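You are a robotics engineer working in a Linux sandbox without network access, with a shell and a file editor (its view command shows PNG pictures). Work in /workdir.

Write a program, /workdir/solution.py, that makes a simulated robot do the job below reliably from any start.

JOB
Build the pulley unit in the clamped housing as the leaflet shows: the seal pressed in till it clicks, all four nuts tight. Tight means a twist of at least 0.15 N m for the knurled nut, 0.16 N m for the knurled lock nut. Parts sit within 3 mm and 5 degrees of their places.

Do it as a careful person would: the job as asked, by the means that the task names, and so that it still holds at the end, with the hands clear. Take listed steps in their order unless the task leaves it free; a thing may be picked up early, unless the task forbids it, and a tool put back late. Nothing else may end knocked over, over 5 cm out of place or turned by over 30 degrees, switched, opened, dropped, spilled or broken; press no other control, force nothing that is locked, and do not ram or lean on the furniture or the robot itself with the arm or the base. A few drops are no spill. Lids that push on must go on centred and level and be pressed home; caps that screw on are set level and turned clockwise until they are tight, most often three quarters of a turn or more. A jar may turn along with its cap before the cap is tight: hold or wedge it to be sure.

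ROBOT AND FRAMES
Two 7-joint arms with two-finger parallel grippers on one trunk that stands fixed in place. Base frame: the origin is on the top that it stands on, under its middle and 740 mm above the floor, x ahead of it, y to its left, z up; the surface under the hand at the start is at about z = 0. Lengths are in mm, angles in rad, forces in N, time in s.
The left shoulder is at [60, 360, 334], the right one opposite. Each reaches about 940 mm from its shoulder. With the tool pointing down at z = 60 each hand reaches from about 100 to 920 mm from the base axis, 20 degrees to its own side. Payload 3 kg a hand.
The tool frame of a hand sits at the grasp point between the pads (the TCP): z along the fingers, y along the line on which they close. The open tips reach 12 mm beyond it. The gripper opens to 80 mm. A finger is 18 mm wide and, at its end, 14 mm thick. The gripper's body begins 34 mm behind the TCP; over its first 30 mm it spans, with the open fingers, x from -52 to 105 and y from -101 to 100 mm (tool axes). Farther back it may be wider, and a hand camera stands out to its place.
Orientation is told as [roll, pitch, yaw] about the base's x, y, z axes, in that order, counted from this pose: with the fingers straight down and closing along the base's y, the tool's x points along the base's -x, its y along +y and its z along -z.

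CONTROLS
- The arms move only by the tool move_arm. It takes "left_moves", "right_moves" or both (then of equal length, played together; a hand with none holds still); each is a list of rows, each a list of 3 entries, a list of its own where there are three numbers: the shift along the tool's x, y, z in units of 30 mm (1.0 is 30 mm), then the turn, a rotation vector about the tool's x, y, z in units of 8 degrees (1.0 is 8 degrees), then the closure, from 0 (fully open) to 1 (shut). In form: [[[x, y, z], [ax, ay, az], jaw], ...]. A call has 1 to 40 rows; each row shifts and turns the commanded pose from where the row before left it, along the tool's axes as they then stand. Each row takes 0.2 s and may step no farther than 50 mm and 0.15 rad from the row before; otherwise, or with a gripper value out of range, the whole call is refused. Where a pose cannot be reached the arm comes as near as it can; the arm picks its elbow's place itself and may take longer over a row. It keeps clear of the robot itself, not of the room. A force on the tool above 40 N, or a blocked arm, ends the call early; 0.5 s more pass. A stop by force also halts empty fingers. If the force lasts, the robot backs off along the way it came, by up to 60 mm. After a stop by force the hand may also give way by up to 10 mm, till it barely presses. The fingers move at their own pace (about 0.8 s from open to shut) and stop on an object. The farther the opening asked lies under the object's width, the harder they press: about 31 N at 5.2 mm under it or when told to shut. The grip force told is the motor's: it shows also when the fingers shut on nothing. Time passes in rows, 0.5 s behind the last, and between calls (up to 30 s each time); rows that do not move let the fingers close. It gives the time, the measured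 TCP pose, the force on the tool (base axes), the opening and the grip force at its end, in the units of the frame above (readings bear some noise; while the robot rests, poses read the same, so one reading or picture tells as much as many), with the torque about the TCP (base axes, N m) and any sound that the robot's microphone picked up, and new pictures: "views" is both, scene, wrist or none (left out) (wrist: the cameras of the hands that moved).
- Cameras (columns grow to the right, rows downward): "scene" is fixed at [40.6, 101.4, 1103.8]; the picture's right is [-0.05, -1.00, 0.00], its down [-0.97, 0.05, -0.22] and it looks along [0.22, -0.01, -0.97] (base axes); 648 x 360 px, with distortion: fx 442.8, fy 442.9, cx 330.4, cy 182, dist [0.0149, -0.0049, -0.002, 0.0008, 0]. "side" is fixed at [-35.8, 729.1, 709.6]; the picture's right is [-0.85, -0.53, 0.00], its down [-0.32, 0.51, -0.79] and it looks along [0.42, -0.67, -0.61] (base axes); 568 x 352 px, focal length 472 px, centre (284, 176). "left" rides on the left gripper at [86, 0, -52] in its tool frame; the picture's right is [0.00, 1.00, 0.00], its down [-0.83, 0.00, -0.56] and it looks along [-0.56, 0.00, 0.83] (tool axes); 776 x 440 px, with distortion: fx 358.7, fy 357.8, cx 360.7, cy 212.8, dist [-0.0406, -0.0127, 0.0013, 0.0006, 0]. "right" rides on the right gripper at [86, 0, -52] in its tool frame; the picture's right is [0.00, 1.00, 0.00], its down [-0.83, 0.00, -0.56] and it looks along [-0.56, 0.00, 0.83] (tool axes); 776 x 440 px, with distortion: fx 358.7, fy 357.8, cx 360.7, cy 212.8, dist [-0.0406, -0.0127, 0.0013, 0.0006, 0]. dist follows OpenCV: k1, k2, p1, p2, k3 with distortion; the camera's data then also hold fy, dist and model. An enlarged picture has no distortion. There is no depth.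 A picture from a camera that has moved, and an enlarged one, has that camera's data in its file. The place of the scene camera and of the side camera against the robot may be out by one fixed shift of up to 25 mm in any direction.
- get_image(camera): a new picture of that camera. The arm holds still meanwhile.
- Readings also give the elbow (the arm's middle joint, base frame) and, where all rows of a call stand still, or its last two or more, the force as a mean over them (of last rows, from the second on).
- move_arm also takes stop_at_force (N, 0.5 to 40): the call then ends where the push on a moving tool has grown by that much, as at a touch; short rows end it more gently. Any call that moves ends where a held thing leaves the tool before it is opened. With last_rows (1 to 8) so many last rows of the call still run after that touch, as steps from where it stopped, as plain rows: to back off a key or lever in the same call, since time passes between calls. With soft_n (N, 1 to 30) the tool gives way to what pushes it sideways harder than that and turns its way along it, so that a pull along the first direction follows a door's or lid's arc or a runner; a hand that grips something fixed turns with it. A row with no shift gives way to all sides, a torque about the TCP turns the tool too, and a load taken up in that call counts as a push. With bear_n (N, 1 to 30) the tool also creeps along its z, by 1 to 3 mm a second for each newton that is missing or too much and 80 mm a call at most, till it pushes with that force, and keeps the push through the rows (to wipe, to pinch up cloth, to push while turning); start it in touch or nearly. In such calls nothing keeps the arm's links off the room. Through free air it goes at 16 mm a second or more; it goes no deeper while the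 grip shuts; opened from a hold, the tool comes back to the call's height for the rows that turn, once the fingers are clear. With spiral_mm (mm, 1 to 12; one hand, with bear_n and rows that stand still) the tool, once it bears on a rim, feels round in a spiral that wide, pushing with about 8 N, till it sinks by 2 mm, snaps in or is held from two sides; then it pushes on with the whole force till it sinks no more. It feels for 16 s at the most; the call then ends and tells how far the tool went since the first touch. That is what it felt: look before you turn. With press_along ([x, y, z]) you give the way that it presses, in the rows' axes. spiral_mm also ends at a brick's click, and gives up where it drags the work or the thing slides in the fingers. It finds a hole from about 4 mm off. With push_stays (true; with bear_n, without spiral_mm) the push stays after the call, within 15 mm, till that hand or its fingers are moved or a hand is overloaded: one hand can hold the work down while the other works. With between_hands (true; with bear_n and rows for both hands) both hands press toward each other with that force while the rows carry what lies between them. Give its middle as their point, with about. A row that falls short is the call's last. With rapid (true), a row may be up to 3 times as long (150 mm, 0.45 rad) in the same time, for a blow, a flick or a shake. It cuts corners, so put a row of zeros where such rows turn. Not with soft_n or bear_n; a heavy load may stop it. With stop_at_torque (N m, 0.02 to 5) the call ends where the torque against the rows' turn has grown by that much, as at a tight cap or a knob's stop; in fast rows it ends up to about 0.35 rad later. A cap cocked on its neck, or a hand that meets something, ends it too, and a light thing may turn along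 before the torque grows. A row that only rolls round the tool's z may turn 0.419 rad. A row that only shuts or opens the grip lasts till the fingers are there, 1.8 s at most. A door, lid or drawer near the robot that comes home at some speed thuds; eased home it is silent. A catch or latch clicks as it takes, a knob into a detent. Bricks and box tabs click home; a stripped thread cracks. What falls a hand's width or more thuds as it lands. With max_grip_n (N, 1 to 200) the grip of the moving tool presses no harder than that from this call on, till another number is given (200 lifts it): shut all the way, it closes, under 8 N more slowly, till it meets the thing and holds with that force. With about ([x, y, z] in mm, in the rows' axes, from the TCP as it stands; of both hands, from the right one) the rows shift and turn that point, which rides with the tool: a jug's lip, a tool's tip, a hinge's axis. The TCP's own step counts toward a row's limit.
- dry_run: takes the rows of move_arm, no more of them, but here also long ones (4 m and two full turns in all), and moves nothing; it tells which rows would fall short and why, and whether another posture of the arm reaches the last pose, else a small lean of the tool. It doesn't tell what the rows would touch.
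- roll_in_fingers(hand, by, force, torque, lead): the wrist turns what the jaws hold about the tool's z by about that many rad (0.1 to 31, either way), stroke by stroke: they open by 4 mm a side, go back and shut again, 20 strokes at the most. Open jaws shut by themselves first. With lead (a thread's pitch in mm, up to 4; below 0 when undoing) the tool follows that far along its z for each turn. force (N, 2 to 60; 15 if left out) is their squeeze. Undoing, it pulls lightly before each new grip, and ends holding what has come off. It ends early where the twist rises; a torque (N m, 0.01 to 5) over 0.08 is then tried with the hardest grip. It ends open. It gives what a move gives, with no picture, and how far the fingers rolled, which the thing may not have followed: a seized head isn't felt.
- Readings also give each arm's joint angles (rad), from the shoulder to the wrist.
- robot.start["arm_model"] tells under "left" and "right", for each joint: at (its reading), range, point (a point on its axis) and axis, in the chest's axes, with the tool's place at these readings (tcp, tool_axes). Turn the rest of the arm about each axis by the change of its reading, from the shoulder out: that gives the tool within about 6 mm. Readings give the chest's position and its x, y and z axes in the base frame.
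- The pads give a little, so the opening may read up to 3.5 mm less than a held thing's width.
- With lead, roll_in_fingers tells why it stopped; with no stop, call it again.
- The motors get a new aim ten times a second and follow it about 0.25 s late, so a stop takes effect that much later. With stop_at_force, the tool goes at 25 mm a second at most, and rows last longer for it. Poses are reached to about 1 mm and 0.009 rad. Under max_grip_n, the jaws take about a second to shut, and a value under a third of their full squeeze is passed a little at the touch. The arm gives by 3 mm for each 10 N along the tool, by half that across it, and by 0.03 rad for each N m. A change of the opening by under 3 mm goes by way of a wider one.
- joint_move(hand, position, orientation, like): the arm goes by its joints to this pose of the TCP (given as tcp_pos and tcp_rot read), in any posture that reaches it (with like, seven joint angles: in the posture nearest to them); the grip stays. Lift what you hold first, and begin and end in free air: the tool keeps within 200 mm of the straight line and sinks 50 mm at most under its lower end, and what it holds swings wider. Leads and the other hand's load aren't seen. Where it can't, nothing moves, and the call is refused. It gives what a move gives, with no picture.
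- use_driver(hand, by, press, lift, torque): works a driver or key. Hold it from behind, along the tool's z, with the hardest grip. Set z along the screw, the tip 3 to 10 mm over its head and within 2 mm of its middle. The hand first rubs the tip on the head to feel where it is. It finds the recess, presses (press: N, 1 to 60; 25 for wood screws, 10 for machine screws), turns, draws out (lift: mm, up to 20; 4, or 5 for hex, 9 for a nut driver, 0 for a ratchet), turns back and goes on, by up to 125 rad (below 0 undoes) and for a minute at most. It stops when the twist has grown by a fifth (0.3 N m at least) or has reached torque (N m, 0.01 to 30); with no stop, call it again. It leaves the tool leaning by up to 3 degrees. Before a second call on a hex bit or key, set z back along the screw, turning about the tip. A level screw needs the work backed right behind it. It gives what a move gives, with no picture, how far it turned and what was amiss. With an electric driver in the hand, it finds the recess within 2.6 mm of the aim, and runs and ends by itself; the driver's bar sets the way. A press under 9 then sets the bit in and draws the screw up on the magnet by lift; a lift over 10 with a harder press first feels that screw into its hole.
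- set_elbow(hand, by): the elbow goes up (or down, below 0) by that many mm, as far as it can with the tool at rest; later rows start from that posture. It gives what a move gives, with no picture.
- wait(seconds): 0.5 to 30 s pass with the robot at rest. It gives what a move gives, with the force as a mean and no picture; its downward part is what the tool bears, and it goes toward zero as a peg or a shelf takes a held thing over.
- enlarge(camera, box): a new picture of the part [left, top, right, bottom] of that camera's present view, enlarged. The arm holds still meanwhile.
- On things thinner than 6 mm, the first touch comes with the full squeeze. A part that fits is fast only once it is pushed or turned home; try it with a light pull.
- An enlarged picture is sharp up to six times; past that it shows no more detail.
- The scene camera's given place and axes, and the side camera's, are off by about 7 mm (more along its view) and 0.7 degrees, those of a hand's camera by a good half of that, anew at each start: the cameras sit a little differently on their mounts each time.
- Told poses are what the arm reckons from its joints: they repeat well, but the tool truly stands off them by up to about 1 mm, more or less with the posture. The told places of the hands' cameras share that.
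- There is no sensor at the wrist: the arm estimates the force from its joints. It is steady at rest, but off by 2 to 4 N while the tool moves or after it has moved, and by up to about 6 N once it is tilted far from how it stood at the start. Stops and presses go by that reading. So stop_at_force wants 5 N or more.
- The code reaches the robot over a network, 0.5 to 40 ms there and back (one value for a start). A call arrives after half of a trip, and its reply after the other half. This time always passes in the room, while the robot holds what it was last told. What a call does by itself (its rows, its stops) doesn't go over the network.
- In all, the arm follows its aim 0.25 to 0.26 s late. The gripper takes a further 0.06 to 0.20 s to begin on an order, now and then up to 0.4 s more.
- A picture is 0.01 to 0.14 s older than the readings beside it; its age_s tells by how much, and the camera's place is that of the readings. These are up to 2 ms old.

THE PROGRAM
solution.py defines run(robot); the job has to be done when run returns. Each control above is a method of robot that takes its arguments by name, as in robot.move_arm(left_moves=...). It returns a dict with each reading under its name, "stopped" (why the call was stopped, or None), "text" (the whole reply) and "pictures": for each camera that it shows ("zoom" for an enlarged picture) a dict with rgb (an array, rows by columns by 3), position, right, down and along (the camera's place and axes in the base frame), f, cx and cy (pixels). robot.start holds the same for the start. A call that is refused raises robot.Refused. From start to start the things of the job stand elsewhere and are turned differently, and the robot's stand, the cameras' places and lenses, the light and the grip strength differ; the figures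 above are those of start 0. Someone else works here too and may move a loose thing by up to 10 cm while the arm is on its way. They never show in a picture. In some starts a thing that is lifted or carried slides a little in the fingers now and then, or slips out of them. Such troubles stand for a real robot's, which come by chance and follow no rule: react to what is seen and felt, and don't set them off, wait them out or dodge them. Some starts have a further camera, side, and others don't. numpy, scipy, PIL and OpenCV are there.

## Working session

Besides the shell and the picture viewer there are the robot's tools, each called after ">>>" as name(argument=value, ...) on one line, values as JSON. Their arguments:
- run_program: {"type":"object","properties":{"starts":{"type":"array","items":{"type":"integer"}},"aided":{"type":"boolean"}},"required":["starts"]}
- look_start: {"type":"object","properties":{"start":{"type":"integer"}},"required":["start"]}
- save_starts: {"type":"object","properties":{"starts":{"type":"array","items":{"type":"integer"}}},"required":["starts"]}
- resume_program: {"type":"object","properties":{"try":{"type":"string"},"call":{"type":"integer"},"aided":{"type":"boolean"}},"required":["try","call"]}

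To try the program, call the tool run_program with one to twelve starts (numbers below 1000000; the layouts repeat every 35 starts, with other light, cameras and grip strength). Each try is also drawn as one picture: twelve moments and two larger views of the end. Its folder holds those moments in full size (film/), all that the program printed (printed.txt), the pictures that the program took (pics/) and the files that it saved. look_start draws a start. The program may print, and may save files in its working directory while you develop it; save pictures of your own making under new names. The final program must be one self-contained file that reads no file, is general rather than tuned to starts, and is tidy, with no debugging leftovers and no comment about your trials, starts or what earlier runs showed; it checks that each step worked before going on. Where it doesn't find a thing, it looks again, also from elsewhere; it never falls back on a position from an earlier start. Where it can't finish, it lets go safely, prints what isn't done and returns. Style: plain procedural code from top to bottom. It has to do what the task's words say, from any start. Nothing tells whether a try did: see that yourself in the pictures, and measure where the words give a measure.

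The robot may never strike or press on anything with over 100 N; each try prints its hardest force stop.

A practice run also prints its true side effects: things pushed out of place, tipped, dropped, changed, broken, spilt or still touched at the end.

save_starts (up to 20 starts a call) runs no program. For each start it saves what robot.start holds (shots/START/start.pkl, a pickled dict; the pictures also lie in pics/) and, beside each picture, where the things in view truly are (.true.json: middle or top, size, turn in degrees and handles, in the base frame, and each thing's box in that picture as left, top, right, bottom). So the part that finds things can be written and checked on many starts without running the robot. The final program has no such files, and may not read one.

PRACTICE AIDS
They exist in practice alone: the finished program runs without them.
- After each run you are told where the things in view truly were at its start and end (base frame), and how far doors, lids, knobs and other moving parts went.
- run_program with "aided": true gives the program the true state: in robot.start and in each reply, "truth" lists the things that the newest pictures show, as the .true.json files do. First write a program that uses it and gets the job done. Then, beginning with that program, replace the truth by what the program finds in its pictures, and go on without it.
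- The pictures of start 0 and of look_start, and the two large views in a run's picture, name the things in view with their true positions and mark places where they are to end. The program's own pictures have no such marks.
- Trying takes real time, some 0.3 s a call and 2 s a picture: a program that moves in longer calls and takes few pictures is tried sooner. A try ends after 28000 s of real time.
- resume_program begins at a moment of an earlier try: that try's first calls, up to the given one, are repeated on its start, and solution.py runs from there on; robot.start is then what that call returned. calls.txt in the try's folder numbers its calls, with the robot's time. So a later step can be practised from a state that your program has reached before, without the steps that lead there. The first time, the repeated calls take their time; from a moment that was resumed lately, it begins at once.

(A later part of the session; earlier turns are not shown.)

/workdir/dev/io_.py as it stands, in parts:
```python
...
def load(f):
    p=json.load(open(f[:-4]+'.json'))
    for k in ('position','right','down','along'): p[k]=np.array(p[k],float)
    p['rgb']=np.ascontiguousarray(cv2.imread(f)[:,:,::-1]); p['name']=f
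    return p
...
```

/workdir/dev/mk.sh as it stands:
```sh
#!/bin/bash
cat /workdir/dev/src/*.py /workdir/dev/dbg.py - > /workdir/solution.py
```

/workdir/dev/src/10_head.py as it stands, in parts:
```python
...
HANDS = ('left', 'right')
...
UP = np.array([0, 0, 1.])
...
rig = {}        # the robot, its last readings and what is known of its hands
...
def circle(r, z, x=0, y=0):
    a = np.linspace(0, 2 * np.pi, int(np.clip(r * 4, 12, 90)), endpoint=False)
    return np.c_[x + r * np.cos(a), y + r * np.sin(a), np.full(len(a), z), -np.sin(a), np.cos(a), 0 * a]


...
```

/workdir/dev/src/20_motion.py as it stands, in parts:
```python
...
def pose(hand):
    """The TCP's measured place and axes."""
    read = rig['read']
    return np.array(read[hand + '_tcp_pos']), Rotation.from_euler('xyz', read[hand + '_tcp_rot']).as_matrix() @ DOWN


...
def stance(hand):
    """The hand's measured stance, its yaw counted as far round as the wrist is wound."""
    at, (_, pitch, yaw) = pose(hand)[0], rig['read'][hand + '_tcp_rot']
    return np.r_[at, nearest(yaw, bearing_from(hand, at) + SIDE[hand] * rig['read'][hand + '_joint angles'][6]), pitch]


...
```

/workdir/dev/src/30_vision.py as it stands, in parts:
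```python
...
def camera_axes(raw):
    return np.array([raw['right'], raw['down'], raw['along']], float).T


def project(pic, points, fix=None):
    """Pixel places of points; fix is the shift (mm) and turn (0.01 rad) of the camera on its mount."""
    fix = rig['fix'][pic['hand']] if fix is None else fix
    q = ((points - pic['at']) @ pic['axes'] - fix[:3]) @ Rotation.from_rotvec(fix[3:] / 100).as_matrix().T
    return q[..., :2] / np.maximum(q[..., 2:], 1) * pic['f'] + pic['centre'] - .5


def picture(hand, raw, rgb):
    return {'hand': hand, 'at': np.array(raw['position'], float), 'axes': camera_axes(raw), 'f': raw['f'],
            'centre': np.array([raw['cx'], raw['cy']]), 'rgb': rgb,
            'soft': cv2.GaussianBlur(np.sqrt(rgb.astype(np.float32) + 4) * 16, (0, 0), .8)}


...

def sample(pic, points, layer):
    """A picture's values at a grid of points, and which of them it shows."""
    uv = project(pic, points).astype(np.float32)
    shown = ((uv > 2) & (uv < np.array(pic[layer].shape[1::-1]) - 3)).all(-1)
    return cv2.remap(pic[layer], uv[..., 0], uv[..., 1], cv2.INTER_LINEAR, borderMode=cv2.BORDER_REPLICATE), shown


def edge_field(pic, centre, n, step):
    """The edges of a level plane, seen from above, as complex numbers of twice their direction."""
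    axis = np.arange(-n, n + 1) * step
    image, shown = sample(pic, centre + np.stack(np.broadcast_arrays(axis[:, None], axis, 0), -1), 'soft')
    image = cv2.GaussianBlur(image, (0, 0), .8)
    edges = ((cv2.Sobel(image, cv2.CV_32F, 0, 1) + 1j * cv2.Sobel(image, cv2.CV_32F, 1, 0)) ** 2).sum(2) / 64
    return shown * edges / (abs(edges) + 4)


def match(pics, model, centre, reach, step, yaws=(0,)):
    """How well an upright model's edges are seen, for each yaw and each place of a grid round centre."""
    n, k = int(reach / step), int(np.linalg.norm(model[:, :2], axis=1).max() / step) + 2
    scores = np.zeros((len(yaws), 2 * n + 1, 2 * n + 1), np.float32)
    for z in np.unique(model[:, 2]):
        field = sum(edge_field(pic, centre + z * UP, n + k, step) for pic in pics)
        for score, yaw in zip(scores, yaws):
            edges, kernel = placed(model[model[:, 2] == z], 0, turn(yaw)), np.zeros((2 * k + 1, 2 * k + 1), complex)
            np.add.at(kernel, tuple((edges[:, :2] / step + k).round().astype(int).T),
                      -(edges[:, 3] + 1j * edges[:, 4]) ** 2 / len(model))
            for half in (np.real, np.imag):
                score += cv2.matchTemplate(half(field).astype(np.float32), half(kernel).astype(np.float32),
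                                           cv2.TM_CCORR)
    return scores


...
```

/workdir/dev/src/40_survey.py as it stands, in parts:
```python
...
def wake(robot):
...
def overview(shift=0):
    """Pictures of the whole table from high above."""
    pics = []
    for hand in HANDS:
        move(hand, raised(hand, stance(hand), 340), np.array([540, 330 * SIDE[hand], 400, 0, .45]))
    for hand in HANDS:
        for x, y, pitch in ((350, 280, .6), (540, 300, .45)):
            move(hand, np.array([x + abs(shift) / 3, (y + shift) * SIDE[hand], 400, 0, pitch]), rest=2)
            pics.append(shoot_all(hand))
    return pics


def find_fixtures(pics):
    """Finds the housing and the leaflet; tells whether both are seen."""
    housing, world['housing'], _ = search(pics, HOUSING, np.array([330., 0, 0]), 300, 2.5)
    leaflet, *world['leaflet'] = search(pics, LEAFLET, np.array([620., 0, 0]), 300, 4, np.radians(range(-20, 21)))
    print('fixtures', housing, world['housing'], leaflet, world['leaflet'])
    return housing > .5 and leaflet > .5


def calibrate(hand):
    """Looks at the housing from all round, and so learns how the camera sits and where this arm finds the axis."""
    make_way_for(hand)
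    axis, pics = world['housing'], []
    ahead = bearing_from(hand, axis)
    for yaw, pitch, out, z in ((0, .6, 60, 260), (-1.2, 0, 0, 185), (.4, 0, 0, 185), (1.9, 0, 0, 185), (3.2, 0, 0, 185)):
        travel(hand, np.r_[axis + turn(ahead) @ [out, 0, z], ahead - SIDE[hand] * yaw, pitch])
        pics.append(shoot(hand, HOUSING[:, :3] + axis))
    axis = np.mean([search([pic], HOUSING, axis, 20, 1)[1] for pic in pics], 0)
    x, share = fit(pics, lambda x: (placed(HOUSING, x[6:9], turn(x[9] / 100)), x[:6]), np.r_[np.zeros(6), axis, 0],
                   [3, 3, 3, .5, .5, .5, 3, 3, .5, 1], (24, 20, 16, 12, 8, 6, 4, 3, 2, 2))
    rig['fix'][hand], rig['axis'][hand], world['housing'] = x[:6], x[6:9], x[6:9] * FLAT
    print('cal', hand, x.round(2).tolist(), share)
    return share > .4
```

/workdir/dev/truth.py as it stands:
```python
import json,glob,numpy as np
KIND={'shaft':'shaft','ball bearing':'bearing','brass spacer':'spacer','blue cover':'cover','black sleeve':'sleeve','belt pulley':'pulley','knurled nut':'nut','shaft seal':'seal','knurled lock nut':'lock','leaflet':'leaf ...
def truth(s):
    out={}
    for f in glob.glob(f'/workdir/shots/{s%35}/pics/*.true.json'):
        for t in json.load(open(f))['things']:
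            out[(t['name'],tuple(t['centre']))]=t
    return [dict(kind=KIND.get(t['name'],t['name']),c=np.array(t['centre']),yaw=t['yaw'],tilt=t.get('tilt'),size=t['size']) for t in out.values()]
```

View /workdir/tmp/s.png

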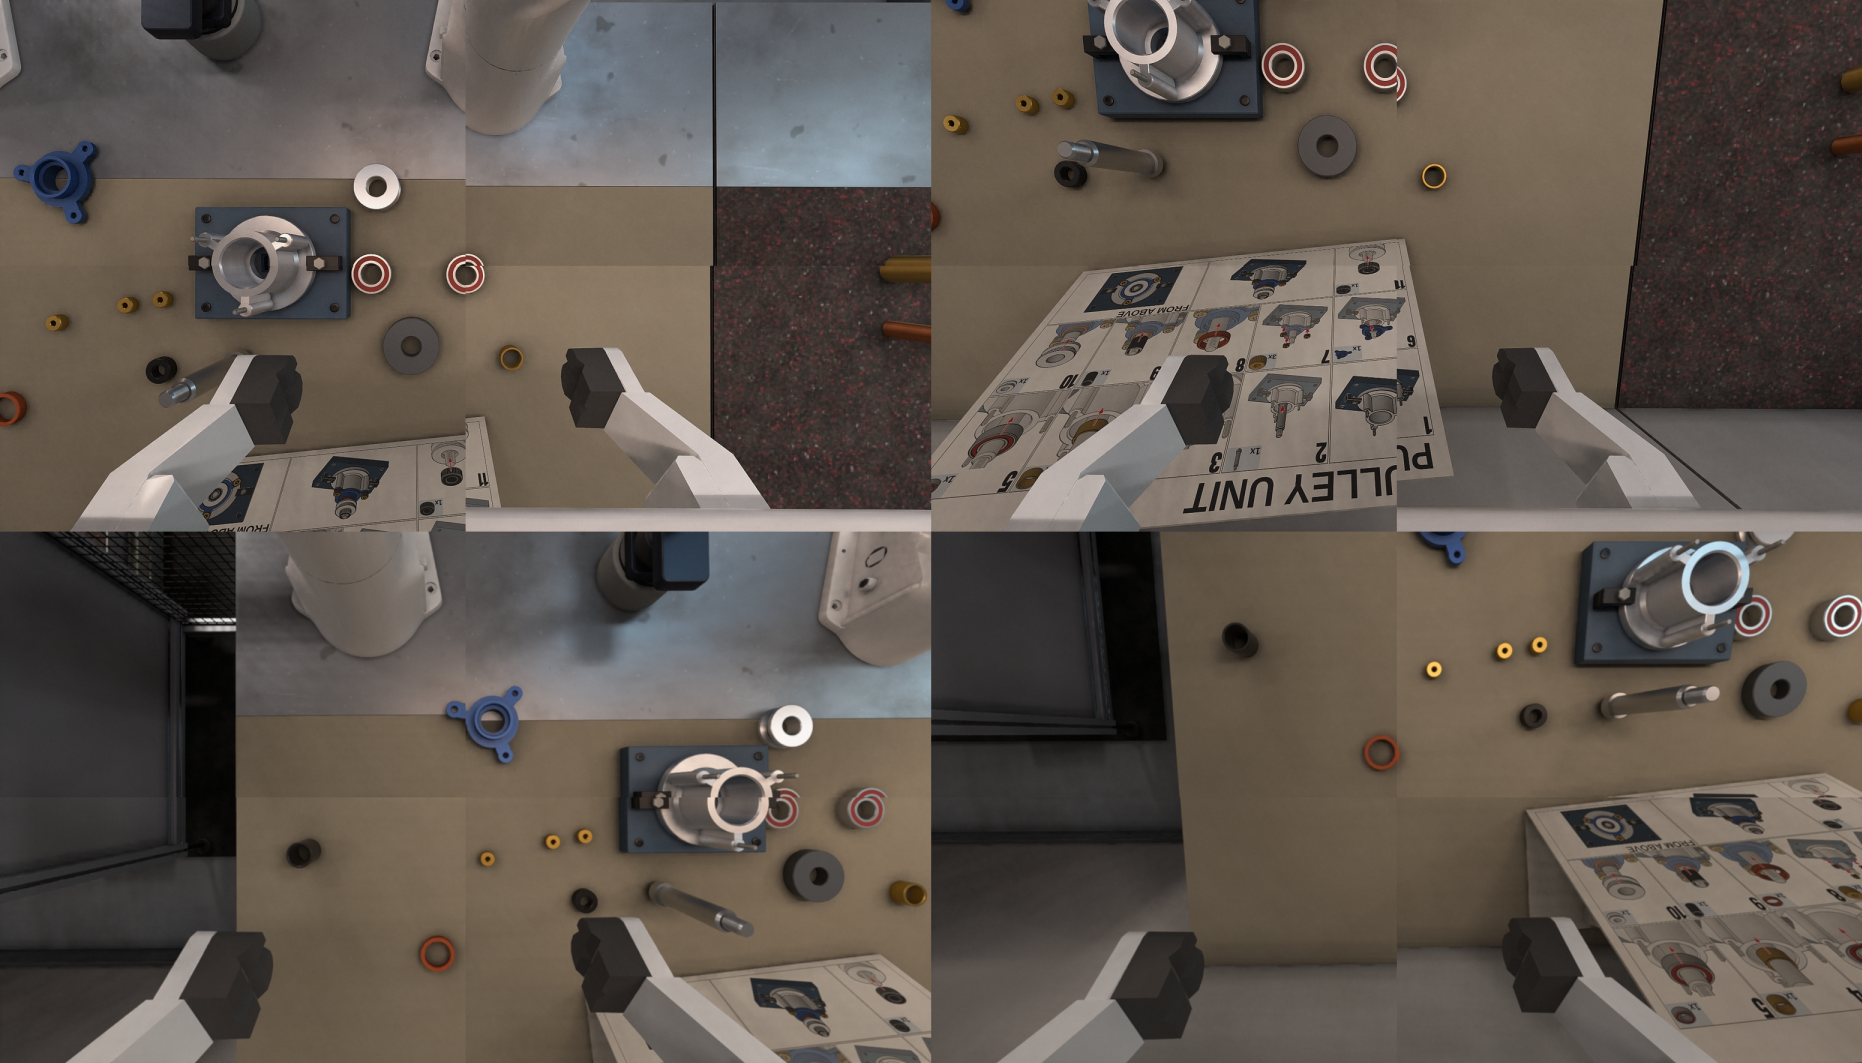

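```bash
cd /workdir; for i in 005 006 007 008; do python3 -c "
import json;d=json.load(open('runs/019_start35/pics/${i}_zoom.json'));print({k:d[k] for k in d if k not in('right','down')})"; done; cat runs/019_start35/pics/000_left.json; head -12 runs/019_start35/calls.txt | cut -c1-200
```

```text
{'position': [308.1, 280.7, 491.9], 'along': [-0.0066, 0.0038, -1.0], 'f': 638.8, 'cx': 725.2, 'cy': 429.4, 'age_s': 0.042}
{'position': [308.1, 280.7, 491.9], 'along': [-0.0066, 0.0038, -1.0], 'f': 574.8, 'cx': -43.9, 'cy': 427.3, 'age_s': 0.048}
{'position': [308.1, 280.7, 491.9], 'along': [-0.0066, 0.0038, -1.0], 'f': 637.6, 'cx': 725.5, 'cy': -12.8, 'age_s': 0.045}
{'position': [308.1, 280.7, 491.9], 'along': [-0.0066, 0.0037, -1.0], 'f': 567.7, 'cx': -43.3, 'cy': -8.2, 'age_s': 0.042}
{"position": [425.6, 469.3, 341.8], "right": [0.0, 1.0, 0.0013], "down": [0.8268, -0.0007, 0.5625], "along": [0.5625, 0.001, -0.8268], "f": 358.7, "cx": 360.7, "cy": 212.8, "fy": 357.8, "dist": [-0.0406, -0.0127, 0.0013, 0.0006, 0], "model": "radial", "age_s": 0.035}1 2.0 s move_arm
2 4.7 s move_arm
3 6.6 s move_arm
4 6.6 s enlarge
5 6.7 s enlarge
6 6.7 s enlarge
7 6.7 s enlarge
8 8.7 s move_arm
9 8.8 s enlarge
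10 8.8 s enlarge
11 8.8 s enlarge
12 8.8 s enlarge
```

```bash
cd /workdir; grep -l "posture" runs/*/printed.txt; grep -h "posture" runs/*/printed.txt | cut -c1-330 | awk 'NR%6==1' | head -24; grep -l joint_move runs/*/solution.py
```

```text
runs/007_start4/printed.txt
runs/016_start22/printed.txt
runs/017_start0/printed.txt
{'stopped': None, 'text': 'left hand would fall short: row 1 (row 1: joint 4 at its end (1 is at the shoulder); short by 129.0 mm and 0.0 rad; no clear posture reaches the last pose from here; it does with the tool turned by [-0.192, 0.192, 0.0] rad about the base axes)', 'left hand would fall short': 'row 1 (row 1: joint 4 at i
    right hand would fall short: row 2, 3 (row 2: the arm would meet the robot's body; short by 177.0 mm and 0.209 rad; no clear posture reaches the last pose from here) ['stopped', 'right hand would fall short', 'pictures']
    right hand would fall short: row 3 (row 3: the arm would meet the robot's body; short by 6.0 mm and 0.0 rad; no clear posture reaches the last pose from here; it does with the tool turned by [-0.122, 0.192, 0.14] rad about the base axes) ['stopped', 'right hand would fall short', 'pictures']
300 60 right hand would fall short: row 2 (row 2: the arm would meet the robot's body; short by 6.0 mm and 0.0 rad; no clear posture reaches the last pose from here; it does with the tool turned by [-0.192, 
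```

```bash
cd /workdir; python3 - <<'E'
import re
p='dev/src/30_vision.py';s=open(p).read()
a=s.index('def picture(');b=s.index('def sample(')
s=s[:a]+'''def enlarged(hand, box):
    raw = act('enlarge', camera=hand, box=[int(round(v)) for v in box])['pictures']['zoom']
    return {'hand': hand, 'at': np.array(raw['position'], float), 'axes': camera_axes(raw), 'f': raw['f'],
            'centre': np.array([raw['cx'], raw['cy']]), 'rgb': raw['rgb'],
            'soft': cv2.GaussianBlur(np.sqrt(raw['rgb'].astype(np.float32) + 4) * 16, (0, 0), .8)}


def shoot(hand, points, margin=8):
    """A picture from the hand's camera, enlarged on some points."""
    mount, (at, R) = rig['mount'][hand], pose(hand)
    uv = project({**mount, 'at': at + R @ mount['at'], 'axes': R @ mount['axes']}, points)
    size, low, high = mount['size'], uv.min(0) - margin, uv.max(0) + margin
    half = size / 2 * np.clip(((high - low) / size).max(), 1 / 6, 1)
    middle = np.clip((low + high) / 2, half, size - half)
    return enlarged(hand, np.r_[middle - half, middle + half])


def shoot_all(hand):
    """The hand camera's whole view, as four enlarged pictures that overlap."""
    size = np.tile(rig['mount'][hand]['size'], 2)
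    return [enlarged(hand, size * [x, y, x + .53, y + .53]) for y in (0, .47) for x in (0, .47)]


'''+s[b:]
s=s.replace("return shown * edges / (abs(edges) + 4)","return shown * edges / (abs(edges) + 4), shown")
s=s.replace("""        field = sum(edge_field(pic, centre + z * UP, n + k, step) for pic in pics)
""","""        fields, shown = zip(*(edge_field(pic, centre + z * UP, n + k, step) for pic in pics))
        field = sum(fields) / np.maximum(sum(shown), 1)
""")
open(p,'w').write(s)
p='dev/src/40_survey.py';s=open(p).read()
s=s.replace("pics.append(shoot_all(hand))","pics += shoot_all(hand)")
open(p,'w').write(s)
E
cat > dev/dbg.py <<'E'


import pickle,builtins
_log=open('log.txt','w')
def log(*a):
    print(*[np.round(v,2).tolist() if isinstance(v,(np.ndarray,float,np.floating)) else v for v in a],file=_log,flush=True)
_act=act
_n=[0]
def act(control,**k):
    r=_act(control,**k);_n[0]+=1
    if control not in('enlarge','get_image'):
        h=k.get('hand') or ('left' if 'left_moves' in k else 'right');d=rig['read']
        extra=[l for l in r.get('text','').split('\n') if not l.startswith(('left_','right_','chest','t:','stops so','left joints','right joints'))]
        log(f"    #{_n[0]} {d['t']:.0f} {control[:4]} {h[0]} {stance(h).round(2).tolist()} F{d[h+'_ft_force']} w{d[h+'_width']}/{d[h+'_grasp_force']}",*extra)
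    else: log(f'    #{_n[0]} pic')
    return r
def draw(pic,E,name,fix=None,k=1):
    im=cv2.resize(pic['rgb'][:,:,::-1],None,fx=k,fy=k,interpolation=cv2.INTER_CUBIC)
    for u,v in project(pic,E[:,:3],fix):
        if abs(u)+abs(v)<1e4: cv2.circle(im,(int(((u+.5)*k-.5)*16),int(((v+.5)*k-.5)*16)),14,(0,255,0),-1,cv2.LINE_AA,4)
    if name: cv2.imwrite(name.replace('#',f'{_n[0]:04d}_'),im)
    return im
def slim(pics): return [{k:(cv2.imencode('.png',v)[1] if k=='rgb' else v) for k,v in p.items() if k!='soft'} for p in pics]
E
sed -i "s/    print('fixtures'/    log('fixtures'/; s/    print('cal'/    log('cal'/" dev/src/40_survey.py
cat > dev/last.sh <<'E'
#!/bin/bash
D=$(ls -d /workdir/runs/* | tail -1); echo $D; cat $D/log.txt $D/printed.txt
E
dev/mk.sh <<'E'
def run(robot):
    wake(robot);pics=overview();find_fixtures(pics)
    for h in HANDS: calibrate(h)
    pickle.dump(dict(pics=slim(pics),fix=rig['fix'],axis=rig['axis'],world=world,mount=rig['mount']),open('survey.pkl','wb'))
E
python3 - <<'E'
import sys;sys.path.insert(0,'/workdir/dev')
from truth import *
for s in range(35):
    out=[]
    for t in truth(s):
        if t['kind'] in('leaflet',) or 'hous' in t['kind']: continue
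        d=min(np.hypot(t['c'][0]-60,t['c'][1]-y) for y in(360,-360))
        if d<265: out.append(f"{t['kind']} {d:.0f} {t['c'][:2].round().astype(int).tolist()}")
    print(s,out)
E
```

```text
0 ['cover 217 [199, -194]', 'pulley 221 [218, 205]']
1 ['bearing 172 [139, 207]', 'pulley 235 [292, 320]', 'nut 198 [212, -233]', 'seal 204 [224, -482]']
2 ['bearing 242 [253, 214]', 'nut 223 [282, -383]']
3 ['cover 163 [210, -297]', 'pulley 152 [158, 244]', 'nut 218 [246, -474]']
4 ['spacer 238 [276, 260]', 'cover 257 [317, -368]', 'nut 222 [206, -193]', 'nut 244 [284, -262]']
5 ['spacer 244 [296, 297]']
6 ['bearing 207 [261, 409]', 'cover 223 [149, -155]', 'pulley 243 [235, 192]', 'nut 188 [201, -484]']
7 ['spacer 262 [198, 137]', 'sleeve 205 [263, -386]', 'pulley 265 [297, 478]', 'nut 239 [287, -285]']
8 ['shaft 260 [280, 221]', 'cover 215 [218, -214]', 'sleeve 261 [321, -357]']
9 ['pulley 218 [278, 373]', 'nut 250 [272, -228]']
10 ['spacer 260 [128, 109]', 'pulley 179 [212, 265]']
11 ['shaft 139 [182, 293]', 'spacer 244 [284, 262]', 'cover 166 [203, -276]', 'sleeve 142 [192, -413]', 'lock 243 [297, -414]']
12 ['nut 164 [221, -391]', 'nut 213 [178, -183]']
13 ['nut 148 [184, -441]', 'nut 165 [190, -259]', 'nut 168 [105, -198]']
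14 ['spacer 233 [292, 379]', 'nut 185 [200, -239]', 'nut 256 [301, -446]']
15 ['cover 230 [83, -131]', 'pulley 214 [170, 176]', 'nut 178 [235, -392]']
16 ['cover 198 [215, -237]', 'nut 238 [285, -438]']
17 ['bearing 177 [222, 289]', 'sleeve 237 [102, -127]', 'pulley 237 [82, 124]', 'nut 178 [232, -407]']
18 ['cover 168 [175, -237]', 'sleeve 226 [217, -522]', 'pulley 177 [182, 232]']
19 ['shaft 179 [215, 270]', 'sleeve 207 [265, -387]', 'nut 168 [156, -222]']
20 ['bearing 153 [204, 308]', 'pulley 248 [293, 275]']
21 ['sleeve 173 [225, -307]', 'pulley 231 [289, 393]', 'nut 227 [286, -386]', 'seal 238 [253, -221]']
22 ['bearing 238 [291, 304]', 'bearing 139 [77, 222]', 'nut 132 [183, -409]', 'nut 236 [282, -441]']
23 ['cover 233 [229, -200]', 'pulley 186 [183, 221]']
24 ['pulley 178 [161, 213]', 'nut 234 [273, -458]', 'lock 187 [247, -362]']
25 ['bearing 180 [233, 311]', 'spacer 246 [251, 205]', 'cover 263 [136, -108]']
26 ['spacer 223 [206, 192]', 'cover 214 [265, -300]', 'pulley 189 [248, 345]', 'nut 257 [245, -539]']
27 ['nut 221 [249, -246]']
28 ['sleeve 200 [156, -184]', 'pulley 213 [259, 284]', 'nut 229 [273, -444]', 'nut 256 [316, -357]', 'lock 238 [235, -198]']
29 ['shaft 199 [225, 249]', 'cover 255 [257, -198]', 'nut 260 [313, -301]']
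30 ['cover 230 [186, -168]', 'pulley 209 [180, 189]', 'seal 193 [246, -310]']
31 ['spacer 231 [226, 199]', 'cover 264 [318, -417]', 'lock 219 [133, -154]']
32 ['shaft 221 [182, 176]', 'bearing 260 [282, 224]', 'cover 237 [136, -135]', 'pulley 182 [241, 380]', 'nut 216 [274, -328]']
33 ['cover 238 [165, -146]', 'sleeve 217 [276, -337]']
34 ['cover 169 [228, -374]', 'pulley 233 [116, 134]', 'seal 238 [127, -132]']
```

>>> run_program(starts=[36,37,39,40,41,42,44,45,47,49,52,57])

```text
start 36: the program ran to its end; ended at 65 s after 44 calls; force stops 0; side effects: none; picture: runs/020_start36/film.png
truly, at the start (base frame, mm): shaft middle [171.0, -111.0, 73.0], turned 173.0 degrees; ball bearing middle [139.0, 207.0, 8.0], turned 85.0 degrees; ball bearing middle [294.0, 197.0, 8.0], turned 90.0 degrees; brass spacer middle [308.0, 23.0, 8.0], turned -133.0 degrees; blue cover middle [338.0, -277.0, 12.0], turned -57.0 degrees; black sleeve middle [465.0, -262.0, 18.0], turned 17.0 degrees; belt pulley middle [292.0, 320.0, 10.0], turned -100.0 degrees; knurled nut middle [212.0, -233.0, 6.0], turned -86.0 degrees; knurled nut middle [407.0, -439.0, 6.0], turned 159.0 degrees; knurled nut middle [446.0, -397.0, 6.0], turned -9.0 degrees; shaft seal middle [224.0, -482.0, 5.0], turned -13.0 degrees; knurled lock nut middle [560.0, -417.0, 7.0], turned -175.0 degrees; leaflet middle [644.0, -139.0, 133.0], turned -84.0 degrees; shaft holder middle [420.0, 49.0, 8.0], turned -90.0 degrees
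truly, at the end (base frame, mm): shaft middle [171.0, -111.0, 73.0], turned 173.0 degrees; ball bearing middle [139.0, 207.0, 8.0], turned 85.0 degrees; ball bearing middle [294.0, 197.0, 8.0], turned 90.0 degrees; brass spacer middle [308.0, 23.0, 8.0], turned -133.0 degrees; blue cover middle [338.0, -277.0, 12.0], turned -57.0 degrees; black sleeve middle [465.0, -262.0, 18.0], turned 17.0 degrees; belt pulley middle [292.0, 320.0, 10.0], turned -100.0 degrees; knurled nut middle [212.0, -233.0, 6.0], turned -86.0 degrees; knurled nut middle [407.0, -439.0, 6.0], turned 159.0 degrees; knurled nut middle [446.0, -397.0, 6.0], turned -9.0 degrees; shaft seal middle [224.0, -482.0, 5.0], turned -13.0 degrees; knurled lock nut middle [560.0, -417.0, 7.0], turned -175.0 degrees; shaft holder middle [420.0, 49.0, 8.0], turned -90.0 degrees; leaflet middle [644.0, -139.0, 133.0], turned -84.0 degrees

start 37: the program ran to its end; ended at 64 s after 44 calls; force stops 0; side effects: none; picture: runs/020_start37/film.png
truly, at the start (base frame, mm): shaft middle [402.0, -14.0, 73.0], turned -168.0 degrees; ball bearing middle [253.0, 214.0, 8.0], turned -58.0 degrees; ball bearing middle [370.0, 81.0, 8.0], turned 0.0 degrees; brass spacer middle [388.0, 295.0, 8.0], turned 85.0 degrees; blue cover middle [121.0, -90.0, 12.0], turned 116.0 degrees; black sleeve middle [424.0, -96.0, 18.0], turned -169.0 degrees; belt pulley middle [365.0, 419.0, 10.0], turned -70.0 degrees; knurled nut middle [379.0, -147.0, 6.0], turned 9.0 degrees; knurled nut middle [220.0, -87.0, 6.0], turned 66.0 degrees; knurled nut middle [282.0, -383.0, 6.0], turned 178.0 degrees; shaft seal middle [295.0, -113.0, 5.0], turned 2.0 degrees; knurled lock nut middle [328.0, -331.0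, 7.0], turned 31.0 degrees; leaflet middle [583.0, 50.0, 133.0], turned -83.0 degrees; shaft holder middle [370.0, 199.0, 8.0], turned -90.0 degrees
truly, at the end (base frame, mm): shaft middle [402.0, -14.0, 73.0], turned -168.0 degrees; ball bearing middle [253.0, 214.0, 8.0], turned -58.0 degrees; ball bearing middle [370.0, 81.0, 8.0], turned 0.0 degrees; brass spacer middle [388.0, 295.0, 8.0], turned 85.0 degrees; blue cover middle [121.0, -90.0, 12.0], turned 116.0 degrees; black sleeve middle [424.0, -96.0, 18.0], turned -169.0 degrees; belt pulley middle [365.0, 419.0, 10.0], turned -70.0 degrees; knurled nut middle [379.0, -147.0, 6.0], turned 9.0 degrees; knurled nut middle [220.0, -87.0, 6.0], turned 66.0 degrees; knurled nut middle [282.0, -383.0, 6.0], turned 178.0 degrees; shaft seal middle [295.0, -113.0, 5.0], turned 2.0 degrees; knurled lock nut middle [328.0, -331.0, 7.0], turned 31.0 degrees; shaft holder middle [370.0, 199.0, 8.0], turned -90.0 degrees; leaflet middle [583.0, 50.0, 133.0], turned -83.0 degrees

start 39: the program ran to its end; ended at 63 s after 44 calls; force stops 0; side effects: none; picture: runs/020_start39/film.png
truly, at the start (base frame, mm): shaft middle [222.0, -32.0, 73.0], turned 136.0 degrees; ball bearing middle [319.0, 449.0, 8.0], turned 11.0 degrees; ball bearing middle [412.0, -69.0, 8.0], turned 150.0 degrees; brass spacer middle [276.0, 260.0, 8.0], turned 105.0 degrees; blue cover middle [317.0, -368.0, 12.0], turned -88.0 degrees; black sleeve middle [472.0, -257.0, 18.0], turned 49.0 degrees; belt pulley middle [399.0, 252.0, 10.0], turned -48.0 degrees; knurled nut middle [206.0, -193.0, 6.0], turned -83.0 degrees; knurled nut middle [406.0, -336.0, 6.0], turned -60.0 degrees; knurled nut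 middle [284.0, -262.0, 6.0], turned 142.0 degrees; shaft seal middle [333.0, -148.0, 5.0], turned 167.0 degrees; knurled lock nut middle [220.0, -115.0, 7.0], turned -95.0 degrees; leaflet middle [649.0, -51.0, 133.0], turned -83.0 degrees; shaft holder middle [420.0, 149.0, 8.0], turned -90.0 degrees
truly, at the end (base frame, mm): shaft middle [222.0, -32.0, 73.0], turned 136.0 degrees; ball bearing middle [319.0, 449.0, 8.0], turned 11.0 degrees; ball bearing middle [412.0, -69.0, 8.0], turned 150.0 degrees; brass spacer middle [276.0, 260.0, 8.0], turned 105.0 degrees; blue cover middle [317.0, -368.0, 12.0], turned -88.0 degrees; black sleeve middle [472.0, -257.0, 18.0], turned 49.0 degrees; belt pulley middle [399.0, 252.0, 10.0], turned -48.0 degrees; knurled nut middle [206.0, -193.0, 6.0], turned -83.0 degrees; knurled nut middle [406.0, -336.0, 6.0], turned -60.0 degrees; knurled nut middle [284.0, -262.0, 6.0], turned 142.0 degrees; shaft seal middle [333.0, -148.0, 5.0], turned 167.0 degrees; knurled lock nut middle [220.0, -115.0, 7.0], turned -95.0 degrees; shaft holder middle [420.0, 149.0, 8.0], turned -90.0 degrees; leaflet middle [649.0, -51.0, 133.0], turned -83.0 degrees

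start 40: the program ran to its end; ended at 65 s after 44 calls; force stops 0; side effects: none; picture: runs/020_start40/film.png
truly, at the start (base frame, mm): shaft middle [401.0, 59.0, 73.0], turned 175.0 degrees; ball bearing middle [434.0, 233.0, 8.0], turned 81.0 degrees; ball bearing middle [226.0, 136.0, 8.0], turned 166.0 degrees; brass spacer middle [296.0, 297.0, 8.0], turned 79.0 degrees; blue cover middle [264.0, -183.0, 12.0], turned 168.0 degrees; black sleeve middle [309.0, 116.0, 18.0], turned 90.0 degrees; belt pulley middle [338.0, 206.0, 10.0], turned -93.0 degrees; knurled nut middle [516.0, -388.0, 6.0], turned 21.0 degrees; knurled nut middle [349.0, -308.0, 6.0], turned 45.0 degrees; knurled nut middle [437.0, -88.0, 6.0], turned -33.0 degrees; shaft seal middle [453.0, -300.0, 5.0], turned -168.0 degrees; knurled lock nut middle [406.0, -360.0, 7.0], turned 14.0 degrees; leaflet middle [640.0, -3.0, 133.0], turned -80.0 degrees; shaft holder middle [420.0, 149.0, 8.0], turned -90.0 degrees
truly, at the end (base frame, mm): shaft middle [401.0, 59.0, 73.0], turned 175.0 degrees; ball bearing middle [434.0, 233.0, 8.0], turned 81.0 degrees; ball bearing middle [226.0, 136.0, 8.0], turned 166.0 degrees; brass spacer middle [296.0, 297.0, 8.0], turned 79.0 degrees; blue cover middle [264.0, -183.0, 12.0], turned 168.0 degrees; black sleeve middle [309.0, 116.0, 18.0], turned 90.0 degrees; belt pulley middle [338.0, 206.0, 10.0], turned -93.0 degrees; knurled nut middle [516.0, -388.0, 6.0], turned 21.0 degrees; knurled nut middle [349.0, -308.0, 6.0], turned 45.0 degrees; knurled nut middle [437.0, -88.0, 6.0], turned -33.0 degrees; shaft seal middle [453.0, -300.0, 5.0], turned -168.0 degrees; knurled lock nut middle [406.0, -360.0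, 7.0], turned 14.0 degrees; shaft holder middle [420.0, 149.0, 8.0], turned -90.0 degrees; leaflet middle [640.0, -3.0, 133.0], turned -80.0 degrees

start 41: the program ran to its end; ended at 64 s after 44 calls; force stops 0; side effects: none; picture: runs/020_start41/film.png
truly, at the start (base frame, mm): shaft middle [459.0, 348.0, 73.0], turned 72.0 degrees; ball bearing middle [418.0, 66.0, 8.0], turned 84.0 degrees; ball bearing middle [261.0, 409.0, 8.0], turned 93.0 degrees; brass spacer middle [206.0, 92.0, 8.0], turned -82.0 degrees; blue cover middle [149.0, -155.0, 12.0], turned -50.0 degrees; black sleeve middle [359.0, -224.0, 18.0], turned 2.0 degrees; belt pulley middle [235.0, 192.0, 10.0], turned 138.0 degrees; knurled nut middle [201.0, -484.0, 6.0], turned -27.0 degrees; knurled nut middle [416.0, -171.0, 6.0], turned 120.0 degrees; knurled nut middle [351.0, -326.0, 6.0], turned -42.0 degrees; shaft seal middle [439.0, -340.0, 5.0], turned -156.0 degrees; knurled lock nut middle [399.0, -477.0, 7.0], turned -155.0 degrees; leaflet middle [600.0, 49.0, 133.0], turned -84.0 degrees; shaft holder middle [420.0, 149.0, 8.0], turned -90.0 degrees
truly, at the end (base frame, mm): shaft middle [459.0, 348.0, 73.0], turned 72.0 degrees; ball bearing middle [418.0, 66.0, 8.0], turned 84.0 degrees; ball bearing middle [261.0, 409.0, 8.0], turned 93.0 degrees; brass spacer middle [206.0, 92.0, 8.0], turned -82.0 degrees; blue cover middle [149.0, -155.0, 12.0], turned -50.0 degrees; black sleeve middle [359.0, -224.0, 18.0], turned 2.0 degrees; belt pulley middle [235.0, 192.0, 10.0], turned 138.0 degrees; knurled nut middle [201.0, -484.0, 6.0], turned -27.0 degrees; knurled nut middle [416.0, -171.0, 6.0], turned 120.0 degrees; knurled nut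 middle [351.0, -326.0, 6.0], turned -42.0 degrees; shaft seal middle [439.0, -340.0, 5.0], turned -156.0 degrees; knurled lock nut middle [399.0, -477.0, 7.0], turned -155.0 degrees; shaft holder middle [420.0, 149.0, 8.0], turned -90.0 degrees; leaflet middle [600.0, 49.0, 133.0], turned -84.0 degrees

start 42: the program ran to its end; ended at 63 s after 44 calls; force stops 0; side effects: none; picture: runs/020_start42/film.png
truly, at the start (base frame, mm): shaft middle [312.0, 175.0, 73.0], turned -41.0 degrees; ball bearing middle [389.0, 314.0, 8.0], turned 165.0 degrees; ball bearing middle [417.0, 110.0, 8.0], turned 60.0 degrees; brass spacer middle [198.0, 137.0, 8.0], turned 124.0 degrees; blue cover middle [321.0, -140.0, 12.0], turned 131.0 degrees; black sleeve middle [263.0, -386.0, 18.0], turned 161.0 degrees; belt pulley middle [297.0, 478.0, 10.0], turned -45.0 degrees; knurled nut middle [461.0, -158.0, 6.0], turned -146.0 degrees; knurled nut middle [478.0, -348.0, 6.0], turned 67.0 degrees; knurled nut middle [287.0, -285.0, 6.0], turned 153.0 degrees; shaft seal middle [450.0, -79.0, 5.0], turned 103.0 degrees; knurled lock nut middle [473.0, -226.0, 7.0], turned 100.0 degrees; leaflet middle [635.0, 64.0, 133.0], turned -96.0 degrees; shaft holder middle [420.0, 199.0, 8.0], turned -90.0 degrees
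truly, at the end (base frame, mm): shaft middle [312.0, 175.0, 73.0], turned -41.0 degrees; ball bearing middle [389.0, 314.0, 8.0], turned 165.0 degrees; ball bearing middle [417.0, 110.0, 8.0], turned 60.0 degrees; brass spacer middle [198.0, 137.0, 8.0], turned 124.0 degrees; blue cover middle [321.0, -140.0, 12.0], turned 131.0 degrees; black sleeve middle [263.0, -386.0, 18.0], turned 161.0 degrees; belt pulley middle [297.0, 478.0, 10.0], turned -45.0 degrees; knurled nut middle [461.0, -158.0, 6.0], turned -146.0 degrees; knurled nut middle [478.0, -348.0, 6.0], turned 67.0 degrees; knurled nut middle [287.0, -285.0, 6.0], turned 153.0 degrees; shaft seal middle [450.0, -79.0, 5.0], turned 103.0 degrees; knurled lock nut middle [473.0, -226.0, 7.0], turned 100.0 degrees; shaft holder middle [420.0, 199.0, 8.0], turned -90.0 degrees; leaflet middle [635.0, 64.0, 133.0], turned -96.0 degrees

start 44: the program ran to its end; ended at 66 s after 44 calls; force stops 0; side effects: none; picture: runs/020_start44/film.png
truly, at the start (base frame, mm): shaft middle [472.0, 312.0, 73.0], turned -150.0 degrees; ball bearing middle [143.0, -30.0, 8.0], turned -151.0 degrees; ball bearing middle [286.0, 200.0, 8.0], turned 102.0 degrees; brass spacer middle [331.0, 50.0, 8.0], turned -101.0 degrees; blue cover middle [310.0, -455.0, 12.0], turned 163.0 degrees; black sleeve middle [458.0, -433.0, 18.0], turned 168.0 degrees; belt pulley middle [278.0, 373.0, 10.0], turned -69.0 degrees; knurled nut middle [272.0, -228.0, 6.0], turned -60.0 degrees; knurled nut middle [466.0, -7.0, 6.0], turned 12.0 degrees; knurled nut middle [341.0, -227.0, 6.0], turned -88.0 degrees; shaft seal middle [410.0, -195.0, 5.0], turned 8.0 degrees; knurled lock nut middle [426.0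, -348.0, 7.0], turned -134.0 degrees; leaflet middle [632.0, -145.0, 133.0], turned -89.0 degrees; shaft holder middle [420.0, 99.0, 8.0], turned -90.0 degrees
truly, at the end (base frame, mm): shaft middle [472.0, 312.0, 73.0], turned -150.0 degrees; ball bearing middle [143.0, -30.0, 8.0], turned -151.0 degrees; ball bearing middle [286.0, 200.0, 8.0], turned 102.0 degrees; brass spacer middle [331.0, 50.0, 8.0], turned -101.0 degrees; blue cover middle [310.0, -455.0, 12.0], turned 163.0 degrees; black sleeve middle [458.0, -433.0, 18.0], turned 168.0 degrees; belt pulley middle [278.0, 373.0, 10.0], turned -69.0 degrees; knurled nut middle [272.0, -228.0, 6.0], turned -60.0 degrees; knurled nut middle [466.0, -7.0, 6.0], turned 12.0 degrees; knurled nut middle [341.0, -227.0, 6.0], turned -88.0 degrees; shaft seal middle [410.0, -195.0, 5.0], turned 8.0 degrees; knurled lock nut middle [426.0, -348.0, 7.0], turned -134.0 degrees; shaft holder middle [420.0, 99.0, 8.0], turned -90.0 degrees; leaflet middle [632.0, -145.0, 133.0], turned -89.0 degrees

start 45: the program ran to its end; ended at 64 s after 44 calls; force stops 0; side effects: none; picture: runs/020_start45/film.png
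truly, at the start (base frame, mm): shaft middle [510.0, 354.0, 73.0], turned -165.0 degrees; ball bearing middle [294.0, 168.0, 8.0], turned 169.0 degrees; ball bearing middle [599.0, 222.0, 8.0], turned 162.0 degrees; brass spacer middle [128.0, 109.0, 8.0], turned -179.0 degrees; blue cover middle [379.0, -265.0, 12.0], turned -92.0 degrees; black sleeve middle [461.0, -346.0, 18.0], turned -170.0 degrees; belt pulley middle [212.0, 265.0, 10.0], turned -142.0 degrees; knurled nut middle [554.0, -439.0, 6.0], turned 120.0 degrees; knurled nut middle [465.0, -55.0, 6.0], turned 79.0 degrees; knurled nut middle [464.0, -231.0, 6.0], turned -178.0 degrees; shaft seal middle [362.0, -392.0, 5.0], turned -169.0 degrees; knurled lock nut middle [180.0, -84.0, 7.0], turned 0.0 degrees; leaflet middle [639.0, -100.0, 133.0], turned -99.0 degrees
truly, at the end (base frame, mm): shaft middle [510.0, 354.0, 73.0], turned -165.0 degrees; ball bearing middle [294.0, 168.0, 8.0], turned 169.0 degrees; ball bearing middle [599.0, 222.0, 8.0], turned 162.0 degrees; brass spacer middle [128.0, 109.0, 8.0], turned -179.0 degrees; blue cover middle [379.0, -265.0, 12.0], turned -92.0 degrees; black sleeve middle [461.0, -346.0, 18.0], turned -170.0 degrees; belt pulley middle [212.0, 265.0, 10.0], turned -142.0 degrees; knurled nut middle [554.0, -439.0, 6.0], turned 120.0 degrees; knurled nut middle [465.0, -55.0, 6.0], turned 79.0 degrees; knurled nut middle [464.0, -231.0, 6.0], turned -178.0 degrees; shaft seal middle [362.0, -392.0, 5.0], turned -169.0 degrees; knurled lock nut middle [180.0, -84.0, 7.0], turned 0.0 degrees; shaft holder middle [420.0, 149.0, 8.0], turned -90.0 degrees; leaflet middle [639.0, -100.0, 133.0], turned -99.0 degrees

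start 47: the program ran to its end; ended at 64 s after 44 calls; force stops 0; side effects: none; picture: runs/020_start47/film.png
truly, at the start (base frame, mm): shaft middle [413.0, 287.0, 14.0], turned -36.0 degrees; ball bearing middle [161.0, 16.0, 8.0], turned 7.0 degrees; ball bearing middle [469.0, 394.0, 8.0], turned -34.0 degrees; brass spacer middle [411.0, 82.0, 8.0], turned -85.0 degrees; blue cover middle [351.0, -166.0, 12.0], turned -22.0 degrees; black sleeve middle [458.0, -221.0, 18.0], turned 124.0 degrees; belt pulley middle [340.0, 361.0, 10.0], turned 164.0 degrees; knurled nut middle [221.0, -391.0, 6.0], turned -142.0 degrees; knurled nut middle [483.0, -21.0, 6.0], turned 147.0 degrees; knurled nut middle [178.0, -183.0, 6.0], turned -46.0 degrees; shaft seal middle [431.0, -44.0, 5.0], turned -87.0 degrees; knurled lock nut middle [459.0, -338.0, 7.0], turned -173.0 degrees; leaflet middle [625.0, 38.0, 133.0], turned -86.0 degrees; shaft holder middle [300.0, 199.0, 8.0], turned -76.0 degrees
truly, at the end (base frame, mm): shaft middle [413.0, 287.0, 14.0], turned -36.0 degrees; ball bearing middle [161.0, 16.0, 8.0], turned 7.0 degrees; ball bearing middle [469.0, 394.0, 8.0], turned -34.0 degrees; brass spacer middle [411.0, 82.0, 8.0], turned -85.0 degrees; blue cover middle [351.0, -166.0, 12.0], turned -22.0 degrees; black sleeve middle [458.0, -221.0, 18.0], turned 124.0 degrees; belt pulley middle [340.0, 361.0, 10.0], turned 164.0 degrees; knurled nut middle [221.0, -391.0, 6.0], turned -142.0 degrees; knurled nut middle [483.0, -21.0, 6.0], turned 147.0 degrees; knurled nut middle [178.0, -183.0, 6.0], turned -46.0 degrees; shaft seal middle [431.0, -44.0, 5.0], turned -87.0 degrees; knurled lock nut middle [459.0, -338.0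, 7.0], turned -173.0 degrees; shaft holder middle [300.0, 199.0, 8.0], turned -76.0 degrees; leaflet middle [625.0, 38.0, 133.0], turned -86.0 degrees

start 49: the program ran to its end; ended at 66 s after 44 calls; force stops 0; side effects: none; picture: runs/020_start49/film.png
truly, at the start (base frame, mm): shaft middle [403.0, 260.0, 73.0], turned 116.0 degrees; ball bearing middle [182.0, 122.0, 8.0], turned -24.0 degrees; ball bearing middle [458.0, 47.0, 8.0], turned -87.0 degrees; brass spacer middle [292.0, 379.0, 8.0], turned 102.0 degrees; blue cover middle [321.0, -192.0, 12.0], turned 93.0 degrees; black sleeve middle [467.0, -261.0, 18.0], turned -142.0 degrees; belt pulley middle [423.0, 361.0, 10.0], turned -9.0 degrees; knurled nut middle [200.0, -239.0, 6.0], turned -48.0 degrees; knurled nut middle [301.0, -446.0, 6.0], turned -31.0 degrees; knurled nut middle [440.0, -210.0, 6.0], turned 104.0 degrees; shaft seal middle [383.0, -424.0, 5.0], turned 24.0 degrees; knurled lock nut middle [564.0, -213.0, 7.0], turned 23.0 degrees; leaflet middle [633.0, 56.0, 133.0], turned -99.0 degrees; shaft holder middle [420.0, 149.0, 8.0], turned -90.0 degrees
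truly, at the end (base frame, mm): shaft middle [403.0, 260.0, 73.0], turned 116.0 degrees; ball bearing middle [182.0, 122.0, 8.0], turned -24.0 degrees; ball bearing middle [458.0, 47.0, 8.0], turned -87.0 degrees; brass spacer middle [292.0, 379.0, 8.0], turned 102.0 degrees; blue cover middle [321.0, -192.0, 12.0], turned 93.0 degrees; black sleeve middle [467.0, -261.0, 18.0], turned -142.0 degrees; belt pulley middle [423.0, 361.0, 10.0], turned -9.0 degrees; knurled nut middle [200.0, -239.0, 6.0], turned -48.0 degrees; knurled nut middle [301.0, -446.0, 6.0], turned -31.0 degrees; knurled nut middle [440.0, -210.0, 6.0], turned 104.0 degrees; shaft seal middle [383.0, -424.0, 5.0], turned 24.0 degrees; knurled lock nut middle [564.0, -213.0, 7.0], turned 23.0 degrees; shaft holder middle [420.0, 149.0, 8.0], turned -90.0 degrees; leaflet middle [633.0, 56.0, 133.0], turned -99.0 degrees

start 52: the program ran to its end; ended at 64 s after 44 calls; force stops 0; side effects: none; picture: runs/020_start52/film.png
truly, at the start (base frame, mm): shaft middle [482.0, 309.0, 73.0], turned -156.0 degrees; ball bearing middle [389.0, 323.0, 8.0], turned 143.0 degrees; ball bearing middle [222.0, 289.0, 8.0], turned -20.0 degrees; brass spacer middle [320.0, 209.0, 8.0], turned -33.0 degrees; blue cover middle [449.0, -64.0, 12.0], turned 128.0 degrees; black sleeve middle [102.0, -127.0, 18.0], turned 108.0 degrees; belt pulley middle [82.0, 124.0, 10.0], turned -80.0 degrees; knurled nut middle [359.0, -283.0, 6.0], turned 142.0 degrees; knurled nut middle [468.0, -186.0, 6.0], turned -1.0 degrees; knurled nut middle [232.0, -407.0, 6.0], turned 23.0 degrees; shaft seal middle [278.0, -170.0, 5.0], turned -168.0 degrees; knurled lock nut middle [386.0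, -456.0, 7.0], turned 168.0 degrees; leaflet middle [649.0, -87.0, 133.0], turned -91.0 degrees; shaft holder middle [420.0, 149.0, 8.0], turned -90.0 degrees
truly, at the end (base frame, mm): shaft middle [482.0, 309.0, 73.0], turned -156.0 degrees; ball bearing middle [389.0, 323.0, 8.0], turned 143.0 degrees; ball bearing middle [222.0, 289.0, 8.0], turned -20.0 degrees; brass spacer middle [320.0, 209.0, 8.0], turned -33.0 degrees; blue cover middle [449.0, -64.0, 12.0], turned 128.0 degrees; black sleeve middle [102.0, -127.0, 18.0], turned 108.0 degrees; belt pulley middle [82.0, 124.0, 10.0], turned -80.0 degrees; knurled nut middle [359.0, -283.0, 6.0], turned 142.0 degrees; knurled nut middle [468.0, -186.0, 6.0], turned -1.0 degrees; knurled nut middle [232.0, -407.0, 6.0], turned 23.0 degrees; shaft seal middle [278.0, -170.0, 5.0], turned -168.0 degrees; knurled lock nut middle [386.0, -456.0, 7.0], turned 168.0 degrees; shaft holder middle [420.0, 149.0, 8.0], turned -90.0 degrees; leaflet middle [649.0, -87.0, 133.0], turned -91.0 degrees

start 57: the program ran to its end; ended at 65 s after 44 calls; force stops 0; side effects: none; picture: runs/020_start57/film.png
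truly, at the start (base frame, mm): shaft middle [352.0, 41.0, 73.0], turned -179.0 degrees; ball bearing middle [291.0, 304.0, 8.0], turned -113.0 degrees; ball bearing middle [77.0, 222.0, 8.0], turned -24.0 degrees; brass spacer middle [358.0, 108.0, 8.0], turned 92.0 degrees; blue cover middle [271.0, -176.0, 12.0], turned -9.0 degrees; black sleeve middle [371.0, -201.0, 18.0], turned 88.0 degrees; belt pulley middle [285.0, 148.0, 10.0], turned -169.0 degrees; knurled nut middle [158.0, -57.0, 6.0], turned -165.0 degrees; knurled nut middle [183.0, -409.0, 6.0], turned 136.0 degrees; knurled nut middle [282.0, -441.0, 6.0], turned -129.0 degrees; shaft seal middle [398.0, -22.0, 5.0], turned -71.0 degrees; knurled lock nut middle [362.0, -278.0, 7.0], turned -51.0 degrees; leaflet middle [581.0, 60.0, 133.0], turned -89.0 degrees; shaft holder middle [370.0, 199.0, 8.0], turned -90.0 degrees
truly, at the end (base frame, mm): shaft middle [352.0, 41.0, 73.0], turned -179.0 degrees; ball bearing middle [291.0, 304.0, 8.0], turned -113.0 degrees; ball bearing middle [77.0, 222.0, 8.0], turned -24.0 degrees; brass spacer middle [358.0, 108.0, 8.0], turned 92.0 degrees; blue cover middle [271.0, -176.0, 12.0], turned -9.0 degrees; black sleeve middle [371.0, -201.0, 18.0], turned 88.0 degrees; belt pulley middle [285.0, 148.0, 10.0], turned -169.0 degrees; knurled nut middle [158.0, -57.0, 6.0], turned -165.0 degrees; knurled nut middle [183.0, -409.0, 6.0], turned 136.0 degrees; knurled nut middle [282.0, -441.0, 6.0], turned -129.0 degrees; shaft seal middle [398.0, -22.0, 5.0], turned -71.0 degrees; knurled lock nut middle [362.0, -278.0, 7.0], turned -51.0 degrees; shaft holder middle [370.0, 199.0, 8.0], turned -90.0 degrees; leaflet middle [581.0, 60.0, 133.0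], turned -89.0 degrees
```

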